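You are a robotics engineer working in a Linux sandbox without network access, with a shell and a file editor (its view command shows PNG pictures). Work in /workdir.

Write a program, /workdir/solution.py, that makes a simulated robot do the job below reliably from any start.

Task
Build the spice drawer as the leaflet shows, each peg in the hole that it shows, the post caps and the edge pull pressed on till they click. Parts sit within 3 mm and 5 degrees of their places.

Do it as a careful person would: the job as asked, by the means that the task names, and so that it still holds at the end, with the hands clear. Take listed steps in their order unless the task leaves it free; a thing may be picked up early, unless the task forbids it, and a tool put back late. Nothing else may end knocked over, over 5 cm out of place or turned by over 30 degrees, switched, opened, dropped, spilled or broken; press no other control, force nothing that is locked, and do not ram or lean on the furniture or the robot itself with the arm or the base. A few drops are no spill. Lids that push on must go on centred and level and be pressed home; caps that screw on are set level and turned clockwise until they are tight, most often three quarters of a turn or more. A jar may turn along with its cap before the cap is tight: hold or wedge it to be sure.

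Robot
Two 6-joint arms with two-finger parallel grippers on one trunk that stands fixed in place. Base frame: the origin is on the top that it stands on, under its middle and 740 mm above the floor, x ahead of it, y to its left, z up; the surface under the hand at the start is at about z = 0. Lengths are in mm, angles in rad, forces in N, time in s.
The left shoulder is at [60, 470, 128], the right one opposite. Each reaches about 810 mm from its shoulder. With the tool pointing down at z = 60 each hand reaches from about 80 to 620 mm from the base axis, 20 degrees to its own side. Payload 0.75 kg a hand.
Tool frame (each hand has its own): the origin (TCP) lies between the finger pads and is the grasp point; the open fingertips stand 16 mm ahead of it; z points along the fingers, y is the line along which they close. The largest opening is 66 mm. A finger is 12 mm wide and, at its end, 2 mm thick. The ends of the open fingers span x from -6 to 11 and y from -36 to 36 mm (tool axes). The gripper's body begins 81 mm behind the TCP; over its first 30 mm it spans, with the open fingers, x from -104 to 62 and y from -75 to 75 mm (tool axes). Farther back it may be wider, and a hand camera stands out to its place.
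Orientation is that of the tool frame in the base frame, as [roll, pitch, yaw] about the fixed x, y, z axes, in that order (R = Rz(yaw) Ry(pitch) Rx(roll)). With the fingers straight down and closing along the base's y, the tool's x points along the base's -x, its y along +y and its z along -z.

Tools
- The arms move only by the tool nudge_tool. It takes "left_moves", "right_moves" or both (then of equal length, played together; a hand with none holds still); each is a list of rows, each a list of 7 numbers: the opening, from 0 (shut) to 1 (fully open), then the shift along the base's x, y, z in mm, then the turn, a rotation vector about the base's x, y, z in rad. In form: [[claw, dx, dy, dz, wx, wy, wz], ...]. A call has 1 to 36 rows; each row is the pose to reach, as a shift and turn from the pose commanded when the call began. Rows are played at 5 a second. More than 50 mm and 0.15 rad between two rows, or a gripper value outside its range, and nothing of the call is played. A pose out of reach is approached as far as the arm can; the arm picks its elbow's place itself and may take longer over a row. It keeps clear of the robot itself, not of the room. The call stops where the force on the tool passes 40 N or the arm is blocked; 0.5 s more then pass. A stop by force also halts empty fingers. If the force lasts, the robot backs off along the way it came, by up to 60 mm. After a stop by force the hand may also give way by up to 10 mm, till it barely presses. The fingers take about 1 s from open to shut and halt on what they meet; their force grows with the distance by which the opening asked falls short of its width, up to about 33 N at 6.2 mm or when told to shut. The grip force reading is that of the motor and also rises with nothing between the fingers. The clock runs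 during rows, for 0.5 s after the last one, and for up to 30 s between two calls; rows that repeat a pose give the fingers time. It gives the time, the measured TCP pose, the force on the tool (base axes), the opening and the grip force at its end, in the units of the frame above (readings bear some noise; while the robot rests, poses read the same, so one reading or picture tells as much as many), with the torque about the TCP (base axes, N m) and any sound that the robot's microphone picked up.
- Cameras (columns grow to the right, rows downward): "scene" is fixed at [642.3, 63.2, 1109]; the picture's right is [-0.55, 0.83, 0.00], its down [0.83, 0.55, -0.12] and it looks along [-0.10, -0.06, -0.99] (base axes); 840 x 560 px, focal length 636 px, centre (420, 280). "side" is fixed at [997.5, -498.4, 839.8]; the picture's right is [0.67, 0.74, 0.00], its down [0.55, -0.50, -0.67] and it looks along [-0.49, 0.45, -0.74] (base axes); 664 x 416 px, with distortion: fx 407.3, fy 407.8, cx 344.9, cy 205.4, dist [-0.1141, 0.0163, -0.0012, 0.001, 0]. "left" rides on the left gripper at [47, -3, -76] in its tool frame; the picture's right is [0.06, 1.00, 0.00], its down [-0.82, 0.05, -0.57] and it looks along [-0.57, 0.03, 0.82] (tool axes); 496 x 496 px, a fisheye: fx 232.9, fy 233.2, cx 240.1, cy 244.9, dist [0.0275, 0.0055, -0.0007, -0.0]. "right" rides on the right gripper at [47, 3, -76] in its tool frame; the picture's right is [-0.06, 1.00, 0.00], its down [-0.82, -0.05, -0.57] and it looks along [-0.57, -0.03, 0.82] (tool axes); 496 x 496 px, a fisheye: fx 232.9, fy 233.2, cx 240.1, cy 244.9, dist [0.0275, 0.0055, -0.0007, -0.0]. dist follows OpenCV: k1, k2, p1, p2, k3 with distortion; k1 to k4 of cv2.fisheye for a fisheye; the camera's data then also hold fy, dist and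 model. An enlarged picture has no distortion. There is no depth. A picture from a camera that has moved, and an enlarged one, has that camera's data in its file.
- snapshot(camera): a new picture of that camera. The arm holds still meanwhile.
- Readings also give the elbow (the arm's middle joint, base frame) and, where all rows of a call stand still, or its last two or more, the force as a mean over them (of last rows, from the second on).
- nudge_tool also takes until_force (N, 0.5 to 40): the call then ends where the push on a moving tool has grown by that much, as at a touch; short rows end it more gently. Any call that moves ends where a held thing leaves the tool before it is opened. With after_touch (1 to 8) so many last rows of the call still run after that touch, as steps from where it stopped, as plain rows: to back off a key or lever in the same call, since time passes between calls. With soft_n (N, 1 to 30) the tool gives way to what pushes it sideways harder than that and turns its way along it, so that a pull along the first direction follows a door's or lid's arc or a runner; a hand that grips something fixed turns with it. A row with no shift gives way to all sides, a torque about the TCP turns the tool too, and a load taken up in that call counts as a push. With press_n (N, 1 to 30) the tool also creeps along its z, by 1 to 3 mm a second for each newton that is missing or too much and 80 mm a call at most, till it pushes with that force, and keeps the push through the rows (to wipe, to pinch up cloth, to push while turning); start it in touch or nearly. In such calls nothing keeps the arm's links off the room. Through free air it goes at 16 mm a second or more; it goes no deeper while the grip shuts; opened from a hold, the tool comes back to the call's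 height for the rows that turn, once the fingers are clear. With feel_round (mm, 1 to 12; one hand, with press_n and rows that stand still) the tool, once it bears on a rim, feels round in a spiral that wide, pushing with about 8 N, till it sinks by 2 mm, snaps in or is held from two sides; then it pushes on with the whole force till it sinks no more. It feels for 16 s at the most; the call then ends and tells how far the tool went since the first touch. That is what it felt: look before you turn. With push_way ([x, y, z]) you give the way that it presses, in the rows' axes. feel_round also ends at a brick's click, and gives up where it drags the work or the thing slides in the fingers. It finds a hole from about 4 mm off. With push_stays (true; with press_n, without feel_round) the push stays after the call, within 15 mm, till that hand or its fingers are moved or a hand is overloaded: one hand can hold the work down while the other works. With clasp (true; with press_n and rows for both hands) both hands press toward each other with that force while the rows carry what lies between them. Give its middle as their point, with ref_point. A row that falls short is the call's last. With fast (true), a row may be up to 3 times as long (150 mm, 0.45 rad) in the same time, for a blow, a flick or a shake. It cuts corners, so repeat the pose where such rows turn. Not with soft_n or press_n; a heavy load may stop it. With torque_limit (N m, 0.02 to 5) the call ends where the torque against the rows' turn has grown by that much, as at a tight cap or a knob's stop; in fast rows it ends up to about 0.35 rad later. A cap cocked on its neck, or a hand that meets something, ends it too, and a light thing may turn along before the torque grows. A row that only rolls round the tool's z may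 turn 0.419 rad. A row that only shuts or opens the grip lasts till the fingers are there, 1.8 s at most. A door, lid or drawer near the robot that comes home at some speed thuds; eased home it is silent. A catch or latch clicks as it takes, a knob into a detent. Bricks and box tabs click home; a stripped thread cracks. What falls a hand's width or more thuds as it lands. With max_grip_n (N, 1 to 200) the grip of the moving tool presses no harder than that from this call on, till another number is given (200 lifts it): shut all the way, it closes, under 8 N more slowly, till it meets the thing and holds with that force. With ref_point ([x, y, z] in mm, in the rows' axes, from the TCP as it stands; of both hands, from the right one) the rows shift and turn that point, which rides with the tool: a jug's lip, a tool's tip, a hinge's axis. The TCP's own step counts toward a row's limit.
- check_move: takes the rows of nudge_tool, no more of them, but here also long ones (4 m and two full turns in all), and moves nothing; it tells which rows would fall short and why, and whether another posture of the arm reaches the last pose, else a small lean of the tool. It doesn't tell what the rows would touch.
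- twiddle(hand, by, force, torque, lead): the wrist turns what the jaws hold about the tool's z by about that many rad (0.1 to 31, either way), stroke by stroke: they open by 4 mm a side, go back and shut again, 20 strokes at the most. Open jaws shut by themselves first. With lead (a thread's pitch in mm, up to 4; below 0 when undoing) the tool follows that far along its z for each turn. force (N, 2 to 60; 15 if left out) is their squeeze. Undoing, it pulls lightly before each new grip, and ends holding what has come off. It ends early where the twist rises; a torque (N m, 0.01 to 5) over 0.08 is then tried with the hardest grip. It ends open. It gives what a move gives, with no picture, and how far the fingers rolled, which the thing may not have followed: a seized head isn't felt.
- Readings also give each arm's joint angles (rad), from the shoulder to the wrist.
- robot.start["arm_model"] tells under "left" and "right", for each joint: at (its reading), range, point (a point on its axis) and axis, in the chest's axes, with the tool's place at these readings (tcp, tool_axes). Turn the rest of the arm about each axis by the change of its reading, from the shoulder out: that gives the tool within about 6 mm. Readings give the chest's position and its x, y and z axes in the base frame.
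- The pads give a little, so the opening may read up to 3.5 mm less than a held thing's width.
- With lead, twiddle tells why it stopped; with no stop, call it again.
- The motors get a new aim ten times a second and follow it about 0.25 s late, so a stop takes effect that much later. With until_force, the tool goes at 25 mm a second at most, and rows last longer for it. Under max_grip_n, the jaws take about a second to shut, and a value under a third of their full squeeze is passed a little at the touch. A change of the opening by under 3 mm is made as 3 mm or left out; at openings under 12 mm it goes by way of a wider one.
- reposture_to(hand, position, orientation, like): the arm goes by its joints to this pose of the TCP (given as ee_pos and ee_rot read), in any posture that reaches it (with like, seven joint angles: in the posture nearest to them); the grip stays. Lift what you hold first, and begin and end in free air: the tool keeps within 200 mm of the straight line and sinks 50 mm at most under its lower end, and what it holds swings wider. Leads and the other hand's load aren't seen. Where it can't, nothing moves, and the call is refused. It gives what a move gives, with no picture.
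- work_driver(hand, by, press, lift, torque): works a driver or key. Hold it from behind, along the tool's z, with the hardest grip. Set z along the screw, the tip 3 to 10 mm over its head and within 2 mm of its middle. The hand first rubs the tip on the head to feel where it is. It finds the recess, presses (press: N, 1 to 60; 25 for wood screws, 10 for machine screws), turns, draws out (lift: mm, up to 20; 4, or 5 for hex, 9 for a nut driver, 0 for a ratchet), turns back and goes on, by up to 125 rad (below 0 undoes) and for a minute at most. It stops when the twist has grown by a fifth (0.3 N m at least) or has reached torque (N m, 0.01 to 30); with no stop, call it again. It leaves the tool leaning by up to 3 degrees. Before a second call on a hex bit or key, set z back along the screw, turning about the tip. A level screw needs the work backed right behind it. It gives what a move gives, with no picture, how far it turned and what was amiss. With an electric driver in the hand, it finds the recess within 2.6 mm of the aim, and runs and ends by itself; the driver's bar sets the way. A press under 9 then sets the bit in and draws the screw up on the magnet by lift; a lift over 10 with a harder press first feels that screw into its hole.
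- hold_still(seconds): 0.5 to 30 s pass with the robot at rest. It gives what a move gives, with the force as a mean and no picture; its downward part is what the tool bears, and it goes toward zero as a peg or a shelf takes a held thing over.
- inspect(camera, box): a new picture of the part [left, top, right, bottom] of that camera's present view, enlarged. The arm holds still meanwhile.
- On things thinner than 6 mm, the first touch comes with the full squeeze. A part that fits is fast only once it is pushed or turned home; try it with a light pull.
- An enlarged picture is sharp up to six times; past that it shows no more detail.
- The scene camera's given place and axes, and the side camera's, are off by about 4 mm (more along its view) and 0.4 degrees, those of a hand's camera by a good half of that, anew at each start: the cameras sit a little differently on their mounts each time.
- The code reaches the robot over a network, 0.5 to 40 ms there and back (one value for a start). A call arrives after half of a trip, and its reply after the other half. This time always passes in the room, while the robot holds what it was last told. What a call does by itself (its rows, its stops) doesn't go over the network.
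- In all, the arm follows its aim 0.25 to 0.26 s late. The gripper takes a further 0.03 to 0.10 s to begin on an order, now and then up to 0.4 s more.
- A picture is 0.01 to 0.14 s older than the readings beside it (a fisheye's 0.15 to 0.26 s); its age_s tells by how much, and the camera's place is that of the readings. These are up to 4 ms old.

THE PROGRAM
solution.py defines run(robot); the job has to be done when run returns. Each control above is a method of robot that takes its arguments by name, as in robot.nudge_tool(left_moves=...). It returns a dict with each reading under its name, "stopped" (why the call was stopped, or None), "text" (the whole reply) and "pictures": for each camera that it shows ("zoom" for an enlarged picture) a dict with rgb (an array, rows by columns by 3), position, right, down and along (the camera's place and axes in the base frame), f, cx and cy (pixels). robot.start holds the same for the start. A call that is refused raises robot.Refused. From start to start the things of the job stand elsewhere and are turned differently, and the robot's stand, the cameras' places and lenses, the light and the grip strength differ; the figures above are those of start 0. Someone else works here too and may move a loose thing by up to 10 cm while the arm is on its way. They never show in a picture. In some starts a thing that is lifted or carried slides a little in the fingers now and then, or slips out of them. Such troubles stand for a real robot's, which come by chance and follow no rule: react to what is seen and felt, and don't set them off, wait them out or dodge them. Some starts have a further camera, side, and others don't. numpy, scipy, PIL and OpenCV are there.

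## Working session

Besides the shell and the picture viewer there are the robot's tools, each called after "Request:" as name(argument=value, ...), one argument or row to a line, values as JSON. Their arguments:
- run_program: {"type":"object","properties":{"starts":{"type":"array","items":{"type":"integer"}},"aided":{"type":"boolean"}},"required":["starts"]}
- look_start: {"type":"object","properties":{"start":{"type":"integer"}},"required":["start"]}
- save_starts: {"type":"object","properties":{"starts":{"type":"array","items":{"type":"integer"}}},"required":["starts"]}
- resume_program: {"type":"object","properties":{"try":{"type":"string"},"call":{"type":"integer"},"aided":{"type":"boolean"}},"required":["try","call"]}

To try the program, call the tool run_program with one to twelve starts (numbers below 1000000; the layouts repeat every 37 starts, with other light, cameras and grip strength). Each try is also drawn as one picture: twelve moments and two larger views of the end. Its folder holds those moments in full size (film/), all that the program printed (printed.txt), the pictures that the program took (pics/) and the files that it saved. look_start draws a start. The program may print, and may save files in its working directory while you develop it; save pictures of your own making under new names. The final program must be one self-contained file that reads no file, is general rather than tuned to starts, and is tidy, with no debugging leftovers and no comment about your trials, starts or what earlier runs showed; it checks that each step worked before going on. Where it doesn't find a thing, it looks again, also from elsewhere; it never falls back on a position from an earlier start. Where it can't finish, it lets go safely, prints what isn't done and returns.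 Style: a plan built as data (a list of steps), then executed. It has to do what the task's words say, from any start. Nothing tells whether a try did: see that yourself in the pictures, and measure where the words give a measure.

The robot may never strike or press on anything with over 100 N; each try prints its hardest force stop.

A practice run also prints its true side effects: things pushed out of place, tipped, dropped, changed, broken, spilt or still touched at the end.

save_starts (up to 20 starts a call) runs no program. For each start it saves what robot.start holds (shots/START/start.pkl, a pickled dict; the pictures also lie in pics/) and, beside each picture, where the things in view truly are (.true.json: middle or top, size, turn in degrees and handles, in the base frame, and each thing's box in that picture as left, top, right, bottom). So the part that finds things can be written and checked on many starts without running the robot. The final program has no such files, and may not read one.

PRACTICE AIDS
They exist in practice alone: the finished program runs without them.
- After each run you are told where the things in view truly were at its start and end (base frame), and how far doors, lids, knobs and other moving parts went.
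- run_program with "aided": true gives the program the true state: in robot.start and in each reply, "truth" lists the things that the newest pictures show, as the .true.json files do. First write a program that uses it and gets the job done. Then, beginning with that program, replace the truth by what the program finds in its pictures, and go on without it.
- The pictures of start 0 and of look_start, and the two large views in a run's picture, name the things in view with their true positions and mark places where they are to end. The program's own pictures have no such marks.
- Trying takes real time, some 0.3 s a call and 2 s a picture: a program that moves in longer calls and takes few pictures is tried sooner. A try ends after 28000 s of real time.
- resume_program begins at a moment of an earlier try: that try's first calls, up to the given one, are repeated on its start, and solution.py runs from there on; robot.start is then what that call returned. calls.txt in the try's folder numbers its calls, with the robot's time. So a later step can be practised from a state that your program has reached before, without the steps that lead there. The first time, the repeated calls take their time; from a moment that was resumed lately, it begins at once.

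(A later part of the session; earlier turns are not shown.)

View /workdir/v/a.jpg

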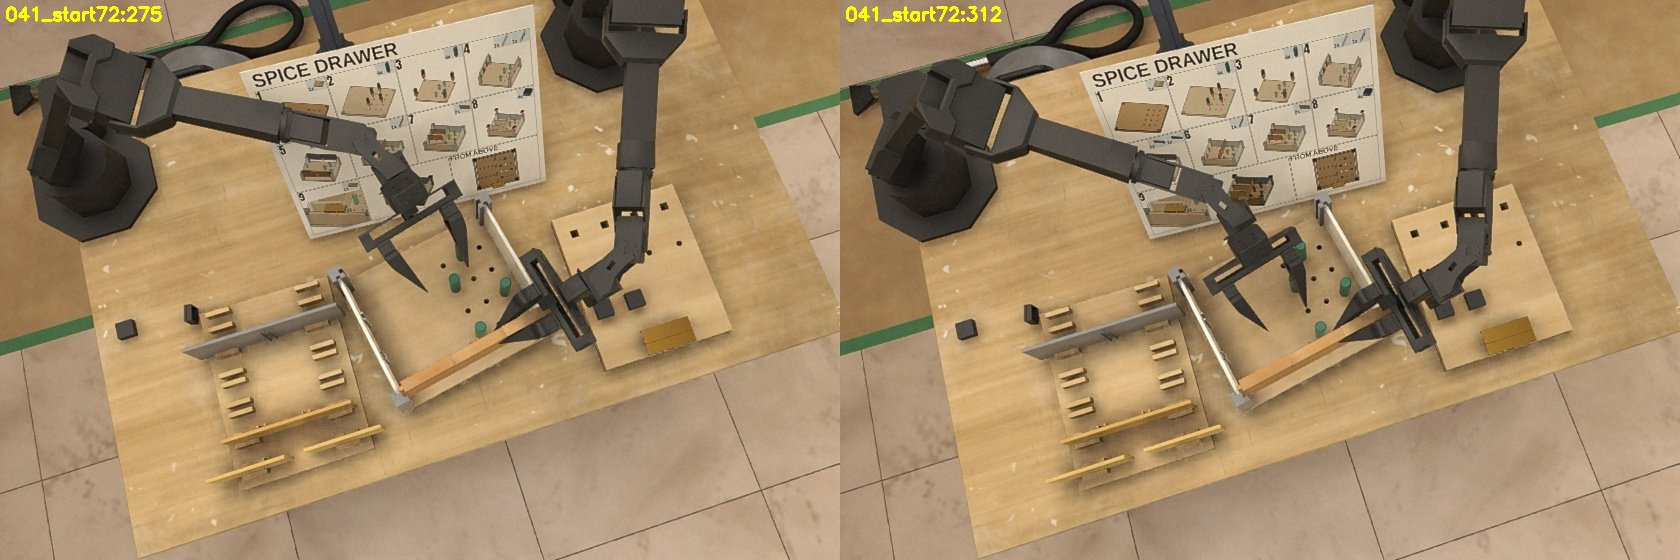

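```bash
cd /workdir && wc -l src/*.py && cat bd.sh && cat exp/run.py && cat src/main.py
```

```text
   259 src/arm.py
    98 src/cam.py
   198 src/carry.py
   252 src/cell.py
    79 src/devhooks.py
   125 src/find.py
   214 src/fit.py
   161 src/geo.py
   127 src/kinds.py
   119 src/main.py
   151 src/plan.py
   211 src/shapes.py
   228 src/survey.py
   487 src/work.py
  2709 total
#!/bin/bash
# dev build: bd.sh RUNFILE [RESUME_PKL] [LAST]
cd /workdir; { cat src/{geo,cam,shapes,fit,find,kinds,plan,arm,cell,survey,carry,work,main,devhooks}.py; echo "RESUME='$2'; LAST=${3:-99}"; cat exp/$1.py; } > solution.py; python3 -m py_compile solution.py

def run(robot):
    try:
        if RESUME: cell,extra=restore(robot,RESUME); holes,first=extra['holes'],extra['next']
        else:
            cell=Cell(robot); holes=take_stock(cell); first=0; checkpoint(cell,'00',holes=holes,next=0)
            log('holes',holes); log('things',*[(t.kind.name,apply(t.T,t.kind.shape.middle)) for t in cell.things if t.kind in (PEG_KIND,FRONT_KIND)])
        steps=plan(holes)
        for step in steps[:first]:
            if isinstance(step,Step): step.part=min([t for t in cell.things if t.kind is step.kind and t.fitted],key=lambda t:gap(t.local,step.place)[0])
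            else: step.done=True
        def first_undone(): return next((i for i,s in enumerate(steps) if not s.done),99)
        for _ in range(30):
            i=first_undone()
            if i>=LAST: break
            log('STEP',i,steps[i])
            insist(cell,advance,steps)
            checkpoint(cell,'%02d'%first_undone(),holes=holes,next=first_undone())
        print('reached',first_undone())
    except Exception: log(traceback.format_exc()); print(traceback.format_exc()[-300:])
    pickle.dump(MISSES,open('misses.pkl','wb'))


# ---------------------------------------------------------------- the job

ATTEMPTS = 6


@dataclass
class Chore:
    """A step that fits no part."""
    aim: str
    action: object
    done: bool = False

    def __str__(self):
        return self.aim

    def do(self, cell):
        self.action(cell)
        self.done = True


def plan(holes):
    """The leaflet's steps; places are in the frame of the drawer bottom, with x to its front."""
    corners = [at(108, -128), at(108, 128, 0, 90), at(-108, -128, 0, -90), at(-108, 128, 0, 180)]
    uprights = [Step(PEG_KIND, at(x, y), push_in, (11.2,)) for x, y in holes] + [Step(POST_KIND, corner, push_in, (13.7,)) for corner in corners]
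    rest = [Step(RIBBED_KIND, at(0, -128), slide_in, (80,)),
            Step(PLAIN_KIND, at(0, 128), slide_in, (80,)),
            Step(FRONT_KIND, at(108, 0, 0, 90), slide_in, (80,)),
            Step(BACK_KIND, at(-108, 0, 0, -90), slide_in, (80,)),
            Step(LONG_KIND, at(-2.5, 0, 0, 180), slide_in, (70, 52), drop=10),
            *[Step(SHORT_KIND, at(x, -64, 0, 90), slide_in, (70, 53), drop=10) for x in (-35, 35)],
            *[Step(CAP_KIND, shifted(corner, UP * POST_HEIGHT), cap_on, (8,), dip=10 * DEG) for corner in corners],
            Step(PULL_KIND, at(108, 0, NOTCH_HEIGHT), pull_on, (10,), dip=5 * DEG)]
    return [Chore("the caps laid out", share_caps), *uprights,
            Chore("the drawer within reach", lambda cell: bring_within_reach(cell, rest)), *rest, Chore("a last look", look_round)]


def take_stock(cell):
    """Finds everything on the table and calibrates the arms; gives the holes for the pegs."""
    clear_the_view(cell)
    cell.board = seek(cell, BOTTOM_KIND, find_board)
    seek(cell, LEAFLET_KIND, find_leaflet)
    seek(cell, RACK_KIND, find_holder, RACK_TOP, 3)
    seek(cell, TRAY_KIND, find_holder, TRAY_TOP, 8)
    look_round(cell)
    for arm in cell.arms:
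        insist(cell, calibrate, arm)
    for kind in STOCK:
        if cell.lacks(kind):
            seek(cell, kind, find_part)
    return seek(cell, LEAFLET_KIND, read_leaflet)


def withdraw(cell):
    """Takes the strain off the arms and brings them out of the way, with what they still hold."""
    for arm in cell.arms:
        arm.relax()
        if arm.load and not arm.holds:
            cell.forget(arm.load)
            arm.load = None
        if not arm.load and arm.width > 66 * arm.claw + 2:
            arm.grip(arm.width + RELEASE_SPREAD, rows=2)
        cell.back_off(arm)
    cell.park()


def insist(cell, action, *more):
    """Tries an action till it works, taking stock anew after each trouble."""
    for attempt in range(1, ATTEMPTS + 1):
        try:
            if attempt > 1:
                withdraw(cell)
                look_round(cell)
            return action(cell, *more)
        except Trouble as trouble:
            log('TROUBLE', trouble, 'call', CALLS[0])  #dev
            tripped(cell)  #dev
            if attempt == ATTEMPTS:
                raise
            print(f"Trying again, as {trouble}.")


def advance(cell, steps):
    """Does the first step that isn't done; that may be an earlier one whose part has come loose."""
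    step = next(step for step in steps if not step.done)
    if any(arm.load and arm.load.kind is not getattr(step, "kind", None) for arm in cell.arms):
        let_go(cell)
    try:
        step.do(cell)
    except NoWay:
        let_go(cell)
        bring_within_reach(cell, [s for s in steps if isinstance(s, Step)])
        raise


def let_go(cell):
    withdraw(cell)
    for arm in cell.arms:
        if arm.load:
            set_down(cell, arm)
    cell.park()


def run(robot):
    cell, steps = Cell(robot), None
    try:
        steps = plan(take_stock(cell))
        for _ in range(len(steps) + ATTEMPTS):
            if not all(step.done for step in steps):
                insist(cell, advance, steps)
    except Trouble as trouble:
        print(f"Stopped, as {trouble}.")
        try:
            let_go(cell)
        except Trouble as more:
            print(f"The hands couldn't be cleared, as {more}.")
    undone = ["the whole drawer"] if steps is None else [str(step) for step in steps if not step.done]
    print("Not done: " + "; ".join(undone) if undone else "The spice drawer is built.")
```

```bash
cd /workdir && cat src/work.py
```

```text
# ---------------------------------------------------------------- fitting the parts

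SEATED, UNSEATED = (1.5, 1, 4, 2, 2, 2), offset_grid((6, 2), (6, 2), (14, 2), (6, 3), (6, 2), 0)


@dataclass
class Step:
    """One part to fit: its place on the drawer bottom, how it goes in, and the heights over its place at which it may catch.
    It is let go drop mm over its place; one that clicks on is brought in with its outer side lowered by the angle dip."""
    kind: Kind
    place: np.ndarray
    how: object
    ledges: tuple
    drop: float = 0.0
    dip: float = 0.0
    part: Thing = None

    def __str__(self):
        return f"the {self.kind.name} at ({self.place[0, 3]:.0f}, {self.place[1, 3]:.0f}) on the drawer bottom"

    @property
    def release(self):
        return shifted(self.place, UP * self.drop)

    @property
    def rise(self):
        return self.ledges[0] + 14 - self.drop

    @property
    def outward(self):
        return unit(np.sign(self.place[:3, 3]) * (1, 1, 0))

    def strain(self, arm, board, G):
        """What it costs an arm with these grips to dip the part."""
        dipped = turned_about(self.place, self.place[:3, 3], np.cross(UP, self.outward) * self.dip)
        return awkwardness(arm.posture(board @ dipped @ G)) / 2 if self.dip else 0.0

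    @property
    def done(self):
        return self.part is not None and self.part.fitted

    def do(self, cell):
        for fixture in cell.fixtures:
            if fixture is cell.board or any(part.holder is fixture for part in cell.loose(self.kind)):
                follow(cell, fixture)
        if not cell.loose(self.kind):
            seek(cell, self.kind, find_part)
        parts = cell.loose(self.kind)
        fit_part(cell, fetch(cell, self, [part for part in parts if cell.on_board(part)] or parts), self)

    def costs(self, cell, arm):
        """What it costs an arm to fit its load as it holds it, for each turn that leaves the part the same."""
        G = self.kind.turns @ inv(arm.load.local)
        cost = access_cost(arm, cell.board.T @ self.release @ G, arm.load_width, self.rise, RELEASE_SPREAD, cell.obstacles())
        return cost + self.strain(arm, cell.board.T, G)


class Fitting:
    """An arm with a part over the place where the part belongs, and the other hand looking on.
    Offsets are poses of the part in the frame of that place; lag is how far the arm trails them on its way down."""

    def __init__(self, cell, arm, step):
        self.cell, self.arm, self.step, self.part, self.lag = cell, arm, step, arm.load, SAME
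        self.snags, self.clicks, self.engaged = 0, cell.link.clicks, False
        places = step.place @ step.kind.turns
        reach = reach_cost(arm, cell.board.T @ places @ inv(self.part.local), 0)
        self.place = places[np.argmin(np.minimum(step.costs(cell, arm), 50 + np.minimum(reach, 50)))]
        self.outward = step.outward @ self.place[:3, :3]
        cell.travel_near(arm, [self.tool(at(0, 0, step.ledges[0] + extra)) for extra in (40, 30, 20, 14)])
        cell.watch(arm, self.goal @ np.array([at(0, 0, step.ledges[0] + 3), at(0, 0, step.drop)]))
        gripped = self.part.local
        self.look(np.zeros(3))
        distance, angle = gap(inv(gripped), inv(self.part.local))
        if (distance > 6 or angle > 6 * DEG) and np.isinf(step.costs(cell, arm).min()):
            raise Trouble(f"the {step.kind.name} has slid too far in the fingers")

    @property
    def goal(self):
        return self.cell.board.T @ self.place

    @property
    def offset(self):
        return inv(self.goal) @ self.part.T

    def tool(self, offset):
        return self.goal @ inv(self.lag) @ offset @ inv(self.part.local)

    def where(self, point):
        """How far a point of the part is from where it belongs."""
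        return apply(self.offset, point) - point

    def look(self, nose):
        """Measures the offset anew; but not along a panel that is engaged, as what it touches then leans with it."""
        points = np.vstack([around(apply(T, nose), 22) for T in (self.part.T, self.goal @ at(0, 0, self.step.ledges[0]))])
        held = apply(inv(self.part.local), PAD_MIDDLE[:3, 3])
        before = self.where(held)
        look_at_load(self.cell, self.arm, self.cell.drawer, points)
        if self.engaged:
            log('   held back %.1f' % (before - self.where(held))[0])  #dev
            self.arm.bias = shifted(self.arm.bias, self.goal[:3, 0] * (before - self.where(held))[0])
        state(self, 'look', nose)  #dev

    @property
    def clicked(self):
        return self.cell.link.clicks > self.clicks

    def try_bearing(self, offsets, point, force=0.0, aside=(0, 0, 0), speed=2.0):
        """Goes through the offsets with a point of the part pressing down by a force, and aside; says whether it came through."""
        point = apply(self.part.local, point)
        return self.arm.bear([self.tool(o) for o in offsets], self.goal[:3, :3] @ aside - UP * force, point, speed) and self.arm.holds

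    def bear(self, *how, **more):
        if not self.try_bearing(*how, **more):
            check_hold(self.arm)
            raise Snag(f"the {self.part.kind.name} met with too much force")

    def line_up(self, nose, start, offset, tolerance):
        """Comes from start to an offset, each time by the same way so that the joints' friction acts alike,
        till the nose is over its spot within the tolerance."""
        for attempt in range(4):
            self.bear([start], nose, speed=5)
            self.bear([offset], nose, speed=3)
            self.lag = self.offset @ inv(offset) @ self.lag
            state(self, 'lined', nose)  #dev
            if attempt == 0:
                self.look(nose)
            miss = apply(self.offset, nose) - apply(offset, nose)
            if norm(miss * (1, 1, 0.3)) < tolerance * (1 + attempt / 4):
                return

    def peck(self, nose, ledge, offset, spots, aside, tolerance):
        """Lines the nose up over one spot after another and sets it down, till it is felt and then seen to sink past the ledge.
        offset gives the part's offset for a spot and a height of the nose."""
        for spot in spots:
            self.line_up(nose, offset(spot + aside, ledge + 10), offset(spot, ledge + 3), tolerance)
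            self.bear([offset(spot, ledge - 6)], nose)
            state(self, 'felt', nose)  #dev
            if self.where(nose)[2] < ledge - 2.5:
                self.look(nose)
                if self.where(nose)[2] < ledge - 2.5:
                    return
        raise Snag(f"the {self.part.kind.name} didn't find its way in")

    def check_seat(self, height, *points):
        for point in points:
            miss = self.where(point)
            if miss[2] > height or norm(miss[:2]) > 8 or self.offset[2, 2] < np.cos(10 * DEG):
                raise Snag(f"the {self.part.kind.name} didn't go home")

    def draw_out(self):
        """Sets the part straight where it is, so that it doesn't take its neighbours along, and lifts it clear."""
        self.arm.relax()
        self.look(np.zeros(3))
        self.lag, self.engaged = SAME, False
        heights = [max(self.where(nose)[2] for nose in self.part.kind.noses), self.step.ledges[0] + 14]
        self.bear([at(0, 0, height) for height in (heights[0], max(heights))], np.zeros(3), speed=3)


def state(job, tag, nose=(0, 0, 0)):  #dev
    log('  ', tag, job.where(nose), 'tilt', vec(job.offset)[3:], 'F', np.array(job.arm.reading('wrist_force')), 'call', CALLS[0])  #dev


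def push_in(job):
    """Pegs and posts: pecks at the hole till the part goes in, and presses it home."""
    ledge = job.step.ledges[0]
    nose = np.array([0, 0, -ledge])
    sideways = unit(np.cross(UP, job.arm.T[:3, 3] - job.arm.shoulder)) @ job.goal[:3, :3]
    spots = [rot_z(2.4 * k + job.snags)[:2, 0] * max(0, (0.3 + 0.15 * job.snags) * (k - 1)) for k in range(7)]
    job.peck(nose, ledge, lambda spot, height: at(*spot, height), spots, 4 * sideways[:2], 0.45)
    for force in (6.0, 10.0):
        job.bear([at(0, 0, 2)], nose, force)
        state(job, 'home', nose)  #dev
        job.look(nose)
        if job.where(nose)[2] < 1.2:
            break
    job.check_seat(5, nose)


def slide_in(job):
    """Panels: at each ledge, pecks in first the end that is nearer the fingers and then the other, and lowers the part home."""
    ledges, middle = job.step.ledges, apply(inv(job.part.local), (0, 0, 0))
    first, second = sorted(job.part.kind.noses, key=lambda nose: norm(nose - middle))
    along, length = unit(first - second), norm(first - second)
    across = np.cross(UP, along)
    spots = np.array([0, 0, 1, -1, 2, -2, 3, -3]) * (0.7 + 0.2 * job.snags)

    def ends(aside, height, other_aside, other_height, shift):
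        turning = (across * (other_height - height) - UP * (other_aside - aside)) / length
        return shifted(turned_about(SAME, first, turning), across * aside + UP * height + along * shift)

    for ledge, shift in zip(ledges, (2.2, 1.0)):
        job.peck(first, ledge, lambda spot, height: ends(spot, height, spot, ledge + 7, -shift), spots, 4, 0.6)
        job.engaged = True
        job.bear([ends(0, ledge - 6, 0, ledge + 9, shift)], first)
        job.peck(second, ledge, lambda spot, height: ends(0, ledge - 7, spot, height, shift), spots, 4, 0.6)
        job.bear([at(0, 0, ledge - 11)], middle)
        job.look(first)
        job.check_seat(ledge - 5, first, second)
    height = ledges[-1] - 11
    while height > job.step.drop:
        height = max(height - 20, job.step.drop)
        job.bear([at(0, 0, height)], middle, speed=4)
        state(job, 'lower', first)  #dev
        job.check_seat(height + 9, middle)
    if not job.step.drop:
        job.bear([SAME], middle, 2.0)
    job.look(first)
    job.check_seat(job.step.drop + 6.5, first, second)


def hook_over(job, nose, slant=SAME):
    """Dips a rim over the outer side of its seat, draws it in against that side, and levels it till the inner rim drops too."""
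    ledge, out = job.step.ledges[0], job.outward

    def dipped(aside, height, share=1.0):
        return shifted(turned_about(SAME, nose, np.cross(UP, out) * job.step.dip * share) @ slant, out * aside + UP * height)

    job.arm.go(job.tool(dipped(0, ledge + 14, 0.5)), speed=8)
    job.look(nose)
    job.arm.go(job.tool(dipped(5, ledge + 6)), speed=3)
    state(job, 'near', nose)  #dev
    weight = 1.2 + job.snags
    job.bear([dipped(5, ledge)], nose, weight)
    state(job, 'down', nose)  #dev
    for pull in (2.0, 3.0):
        job.bear([dipped(-3, ledge)], nose, weight, -pull * out)
        state(job, 'drawn', nose)  #dev
        job.bear([dipped(-3, ledge, -0.2)], nose, weight + 0.3, -pull * out)
        state(job, 'level', nose)  #dev
        job.bear([dipped(0, ledge - 4, 0)], nose, weight + 0.8)
        state(job, 'back', nose)  #dev
        if job.where(nose)[2] > ledge - 3:
            job.look(nose)
        if job.where(nose)[2] < ledge - 3 or job.clicked:
            return
        weight += 0.8
    raise Snag(f"the {job.part.kind.name} didn't slip over its seat")


def press_home(job):
    """Presses harder and harder, keeping the part centred, till it clicks or the fingers can do no more."""
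    aside, middle = np.zeros(2), np.zeros(3)
    for force in range(4, 37, 4):
        if job.clicked or job.arm.reading("wrist_force")[2] > 28 or not job.try_bearing([at(*aside, 1)], middle, force):
            break
        aside -= 0.7 * job.where(middle)[:2]
        state(job, 'force %d' % force)  #dev
    job.arm.relax()
    if job.arm.holds and not job.clicked:
        job.look(middle)
        job.check_seat(5, middle)


def cap_on(job):
    hook_over(job, np.array([0, 0, -job.step.ledges[0]]))
    press_home(job)


def pull_on(job):
    """Sets the pull astride the front with one end low, slides that end against the end of the notch, and lowers the other."""
    along = np.array([0, 1, 0]) * np.sign((inv(job.goal) @ job.arm.T)[1, 2] + 1e-9) * -1
    end = 40 * along
    slant = shifted(turned_about(SAME, end, np.cross(UP, along) * 4 * DEG), -4 * along)
    hook_over(job, end - UP * job.step.ledges[0], slant)
    job.bear([slant], end, 2.0)
    state(job, 'sunk', end)  #dev
    job.look(end)
    job.bear([shifted(slant, 6 * along)], end, 1.5, 1.5 * along)
    state(job, 'slid', end)  #dev
    job.bear([pose(2 * along)], np.zeros(3), 2.0, 1.0 * along)
    state(job, 'flat', end)  #dev
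    job.look(end)
    press_home(job)


def press_down(cell, point, most):
    """Presses on a point of the drawer with shut fingertips, harder and harder up to a force, or till something clicks."""
    cell.park()
    heading, pitch, roll = (a.ravel() for a in np.meshgrid(np.arange(-180, 180, 10) * DEG, np.arange(0.2, 1.05, 0.1), (0, np.pi)))
    tips = np.c_[np.where(roll, -3.5, 7), 0 * roll, 16 + 0 * roll]
    tools = tool_pose(point, heading, pitch) @ rot_z(roll) @ pose(-tips)
    costs = {arm: access_cost(arm, shifted(tools, UP * 12), 0, 30, 0, cell.obstacles()) + 2 * pitch for arm in cell.arms}
    arm = min(costs, key=lambda arm: costs[arm].min())
    if np.isinf(costs[arm].min()):
        return
    tool, tip, clicks = tools[costs[arm].argmin()], tips[costs[arm].argmin()], cell.link.clicks
    arm.grip(0)
    cell.travel_near(arm, [shifted(tool, UP * height) for height in (60, 35)])
    cell.believe(cell.from_hands({arm: around(point, 60)}, {}, cell.drawer))
    arrive(arm, shifted(tool, UP * 6), shifted(tool, UP * 20), 1.5)
    for force in np.arange(3, most + 1, 5):
        if cell.link.clicks > clicks or not arm.bear([tool], -UP * force, tip, speed=2):
            break
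        log('   press', force, apply(arm.T, tip) - point, np.array(arm.reading('wrist_force')))  #dev
        tool = shifted(tool, -0.7 * (apply(arm.T, tip) - point) * (1, 1, 0))
    arm.relax()
    arm.go(shifted(arm.T, UP * 35), speed=6)
    arm.grip(66)


def top_of(part, T):
    """Where to press on a part at T: the middle of its top, or for a panel a point towards its higher end."""
    low, high = part.kind.shape.bounds
    reach = 0.6 * high[0] * np.sign(T[2, 0]) if part.kind.long else 0
    return apply(T, (reach, 0, high[2]))


def check_fit(cell, arm, part):
    """Looks how a part that has been let go sits, and presses it down if it stands proud;
    if it isn't in its place even then, it counts as loose again."""
    place = part.T
    points = np.vstack([part.corners, around(place[:3, 3], 35)])
    for pressed in (False, True):
        body = cell.from_hands({arm: points, arm.other: points}, {part: SEATED}, cell.drawer, UNSEATED)[part]
        miss = as_vector(inv(place) @ body.T)
        log('  seat', part.kind.name, '%.2f/%d' % (body.score, body.count), vec(inv(place) @ body.T))  #dev
        if body.score < SEEN:
            cell.forget(part)
            break
        centred = norm(miss[:2]) < 4.5 and norm(miss[3:]) < 8 * DEG
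        if centred and miss[2] < 2.8:
            return
        if pressed or not centred:
            part.put(body.T, cell.board)
            part.fitted = False
            break
        posts = {arm: arm.read_joints() for arm in cell.arms}
        press_down(cell, top_of(part, body.T), 13)
        cell.park()
        for watcher, post in posts.items():
            cell.travel(watcher, post)
    raise Trouble(f"the {part.kind.name} didn't stay in its place")


def fit_part(cell, arm, step):
    """Fits the part that a hand holds, starting afresh where it snags; lets go and checks how it sits."""
    job = Fitting(cell, arm, step)
    while True:
        try:
            step.how(job)
            break
        except Snag as snag:
            log('SNAG', snag, 'call', CALLS[0])  #dev
            job.snags += 1
            job.draw_out()
            if job.snags == 3 or np.isinf(step.costs(cell, arm).min()):
                raise snag
    step.part, job.part.fitted = job.part, True
    release(cell, arm, job.goal, cell.board, 3.0 if step.how is push_in else 0.0)
    check_fit(cell, arm, job.part)
    if step.dip and not job.clicked:
        press_down(cell, top_of(job.part, job.goal), 43)
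    cell.park(arm.other, arm)


def share_caps(cell):
    """Passes caps across the bare drawer bottom till each hand has two on its own side of the table."""
    for _ in range(8):
        follow(cell, cell.board)
        caps = cell.loose(CAP_KIND)
        passing = [cap for cap in caps if cell.on_board(cap)]
        own = {arm: [cap for cap in caps if cap not in passing and cap.T[1, 3] * arm.side > 0] for arm in cell.arms}
        taker = min(own, key=lambda arm: len(own[arm]))
        if passing:
            poses, room = table_spots(cell, passing[0], taker, CAP_KIND.rests[:1])
            costs = [access_cost(taker, poses @ tool_pose((0, 0, 20), 0, pitch), 66, LIFT, 0, cell.obstacles()) for pitch in (0, 0.9)]
            parts, T = passing, poses[np.argmin(np.minimum(costs, 20).sum(0) - room / 10 + 100 * (room < 15))]
        elif len(own[taker.other]) > 2:
            parts, T = own[taker.other], cell.board.T @ at(-30, np.clip(apply(inv(cell.board.T), cell.board.T[:3, 3] * (1, 0, 1))[1], -90, 90), 8.1)
        else:
            return
        step = Step(CAP_KIND, inv(cell.board.T) @ T, None, (18,))
        arm = fetch(cell, step, parts)
        put_down(cell, arm, T @ CAP_KIND.turns[step.costs(cell, arm).argmin()])
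        cell.park()


# ---------------------------------------------------------------- sliding the drawer within reach

FINGERTIP, SQUEEZE = np.array([0.0, 0.0, 14.0]), 6.5


def stances(cell, steps):
    """Poses for the drawer near the one it first had, with a cost for how hard the steps that are left would be there; the best first."""
    start = cell.board.T
    poses = np.array([start] + [pose((x, y, 0)) @ cell.home @ rot_z(degrees * DEG)
                                for x in (0, -10, -20, -30) for y in range(-24, 25, 12) for degrees in range(-24, 25, 3)])
    others = Blocks.joined([t.kind.shape.blocks.at(t.T) for t in cell.things if t not in cell.drawer])
    room = np.min([BOTTOM.blocks.at(np.array([blend(start, T, s) for T in poses])).clearance(others) for s in (0.5, 1)], 0)
    distance, angle = np.array([gap(start, T) for T in poses]).T
    cost = np.where(distance + angle > 1e-3, 1 + 2 * ramp(room, 10, 4) + 100 * (room < 3) + distance / 40 + angle, 0)
    built = [BOTTOM.blocks]
    for step in steps:
        if not step.done:
            G, width, weakness = step.kind.grips
            G = (step.kind.turns[:, None] @ G).reshape(-1, 4, 4)
            width, weakness = np.tile(width, len(step.kind.turns)), np.tile(weakness + step.kind.blindness(), len(step.kind.turns))
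            some = cell.random.permutation(np.flatnonzero((G[:, 2, 2] < 0) & (weakness < 4)))[:500]
            weakness = weakness[some] + tightness(step.release @ G[some], width[some], RELEASE_SPREAD, Blocks.joined(built))
            grips = Grips(None, G[some], width[some], weakness).sample(120)
            least = np.min([(reach_cost(arm, poses[:, None] @ step.release @ grips.G, step.rise) + step.strain(arm, poses[:, None], grips.G)
                             + grips.cost).min(1) for arm in cell.arms], 0)
            cost += np.minimum(least, 10) ** 2 / 4
        built.append(step.kind.shape.blocks.at(step.place))
    log('  stance', vec(inv(start) @ poses[cost.argmin()]), '%.1f' % cost.min(), 'room %.1f' % room[cost.argmin()], 'as is %.1f' % cost[(distance + angle).argmin()])  #dev
    return poses[np.argsort(cost)]


def pinch_poses(cell, goal):
    """For each hand, the tool's pose on the drawer bottom with its shut fingers just off the side edge; None if there is no room."""
    board, holds = cell.board, {}
    heading, pitch, roll = (a.ravel() for a in np.meshgrid(np.arange(-180, 180, 10) * DEG, np.arange(0.1, 1.05, 0.1), (0, np.pi)))
    skew = 40 * np.clip(yaw_of(inv(board.T) @ goal) / (10 * DEG), -1, 1)
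    for arm, side in zip(cell.arms, SIDE.values()):
        tools = np.concatenate([tool_pose((x - side * skew, 148 * side, -10), heading, pitch) @ rot_z(roll) @ pose(-FINGERTIP) for x in (-40, -15, 10)])
        own = Blocks.joined([t.kind.shape.blocks.at(t.local if t.fitted else SAME) for t in cell.drawer])
        cost = tightness(shifted(tools, (0, 4 * side, 0)), np.zeros(len(tools)), 0, own) + 6 * (tools[:, 1, 2] * side + 0.45) ** 2
        cost += np.max([access_cost(arm, blend(board.T, goal, s) @ tools, 0, 40, 0, cell.obstacles(*cell.drawer)) for s in (0, 0.5, 1)], 0)
        if np.isinf(cost.min()):
            return None
        holds[arm] = tools[cost.argmin()]
        log('  pinch', arm.hand, '%.1f' % cost.min(), apply(tools[cost.argmin()], FINGERTIP), tools[cost.argmin()][:3, 2] * 10)  #dev
    return holds


def slide_drawer(cell, goal, holds):
    """Pinches the drawer bottom by its side edges between both hands' fingertips and slides it to a new pose."""
    board, start = cell.board, cell.board.T
    for arm, hold in holds.items():
        beside = start @ shifted(hold, (0, 4 * arm.side, 0))
        arm.grip(0)
        cell.travel_near(arm, [beside @ at(0, 0, -back) for back in (70, STAND_OFF)])
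        cell.believe(cell.from_hands({arm: around(apply(beside, FINGERTIP), 60)}, {}, cell.drawer + cell.fixtures))
        arm.go(beside @ at(0, 0, -STAND_OFF), beside, speed=6)
    drag = {arm: np.zeros(3) for arm in holds}

    def push(way, squeeze):
        aims = {arm: arm.aims_along(arm.joints_for(way @ hold), drag[arm] - way[:, :3, 1] * arm.side * squeeze, FINGERTIP) for arm, hold in holds.items()}
        ran = play(cell.link, aims)
        log('  tips', [apply(inv(way[-1]) @ arm.T, FINGERTIP) for arm in holds], [np.array(arm.reading('wrist_force')) for arm in holds], [d.copy() for d in drag.values()])  #dev
        return ran

    holds = {arm: shifted(hold, (0, -6 * arm.side, 0)) for arm, hold in holds.items()}
    for squeeze in (1.0, SQUEEZE / 2, SQUEEZE):
        if not push(np.array([start] * 6), squeeze):
            raise Trouble("the arms met something as they took hold of the drawer bottom")
        if squeeze == SQUEEZE / 2:
            holds = {arm: inv(start) @ arm.T for arm in holds}
    tips, done = np.array([apply(hold, FINGERTIP) for hold in holds.values()]), 0.0
    for share in (0.2, 0.5, 0.8, 1, 1, 1):
        meant = blend(start, goal, share)
        ran = push(np.array([blend(start, goal, s) for s in np.linspace(done, share, 9)[1:]] + [meant]), SQUEEZE)
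        now = np.array([apply(inv(meant) @ arm.T, FINGERTIP) for arm in holds])
        if abs(norm(now[0] - now[1]) - norm(tips[0] - tips[1])) > 14 or np.abs(now[:, 2] - tips[:, 2]).max() > 10:
            raise Trouble("the drawer bottom slipped from between the fingertips")
        swing = rot_z(np.cross(unit(tips[0] - tips[1]), unit(now[0] - now[1]))[2])
        board.put(meant @ shifted(swing, (now - apply(swing, tips)).mean(0) * (1, 1, 0)))
        distance, angle = gap(board.T, goal)
        log('  slid', share, vec(inv(meant) @ board.T))  #dev
        if not ran or distance < 3 and angle < DEG:
            break
        for arm, tip in zip(holds, tips):
            drag[arm][:2] += 0.8 * np.linalg.solve(arm.give(FINGERTIP)[:2, :2], (apply(meant, tip) - apply(board.T, tip))[:2])
            drag[arm] *= min(1, 0.6 * SQUEEZE / max(norm(drag[arm]), 1e-9))
        done = share
    play(cell.link, {arm: arm.slack_aims() for arm in holds})
    for arm in holds:
        aside = shifted(arm.T, board.T[:3, 1] * 5 * arm.side)
        arm.go(aside, aside @ at(0, 0, -STAND_OFF), speed=6)
    cell.park()
    log('  believed', vec(inv(goal) @ board.T))  #dev
    look_round(cell)
    log('  seen', vec(inv(goal) @ board.T))  #dev


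def bring_within_reach(cell, steps):
    """Slides the drawer, if need be, to where the steps that are left can best be done."""
    for _ in range(3):
        for goal in stances(cell, steps)[:12]:
            if max(gap(goal, cell.board.T)) < 1e-3:
                return
            holds = pinch_poses(cell, goal)
            if holds:
                slide_drawer(cell, goal, holds)
                break
```

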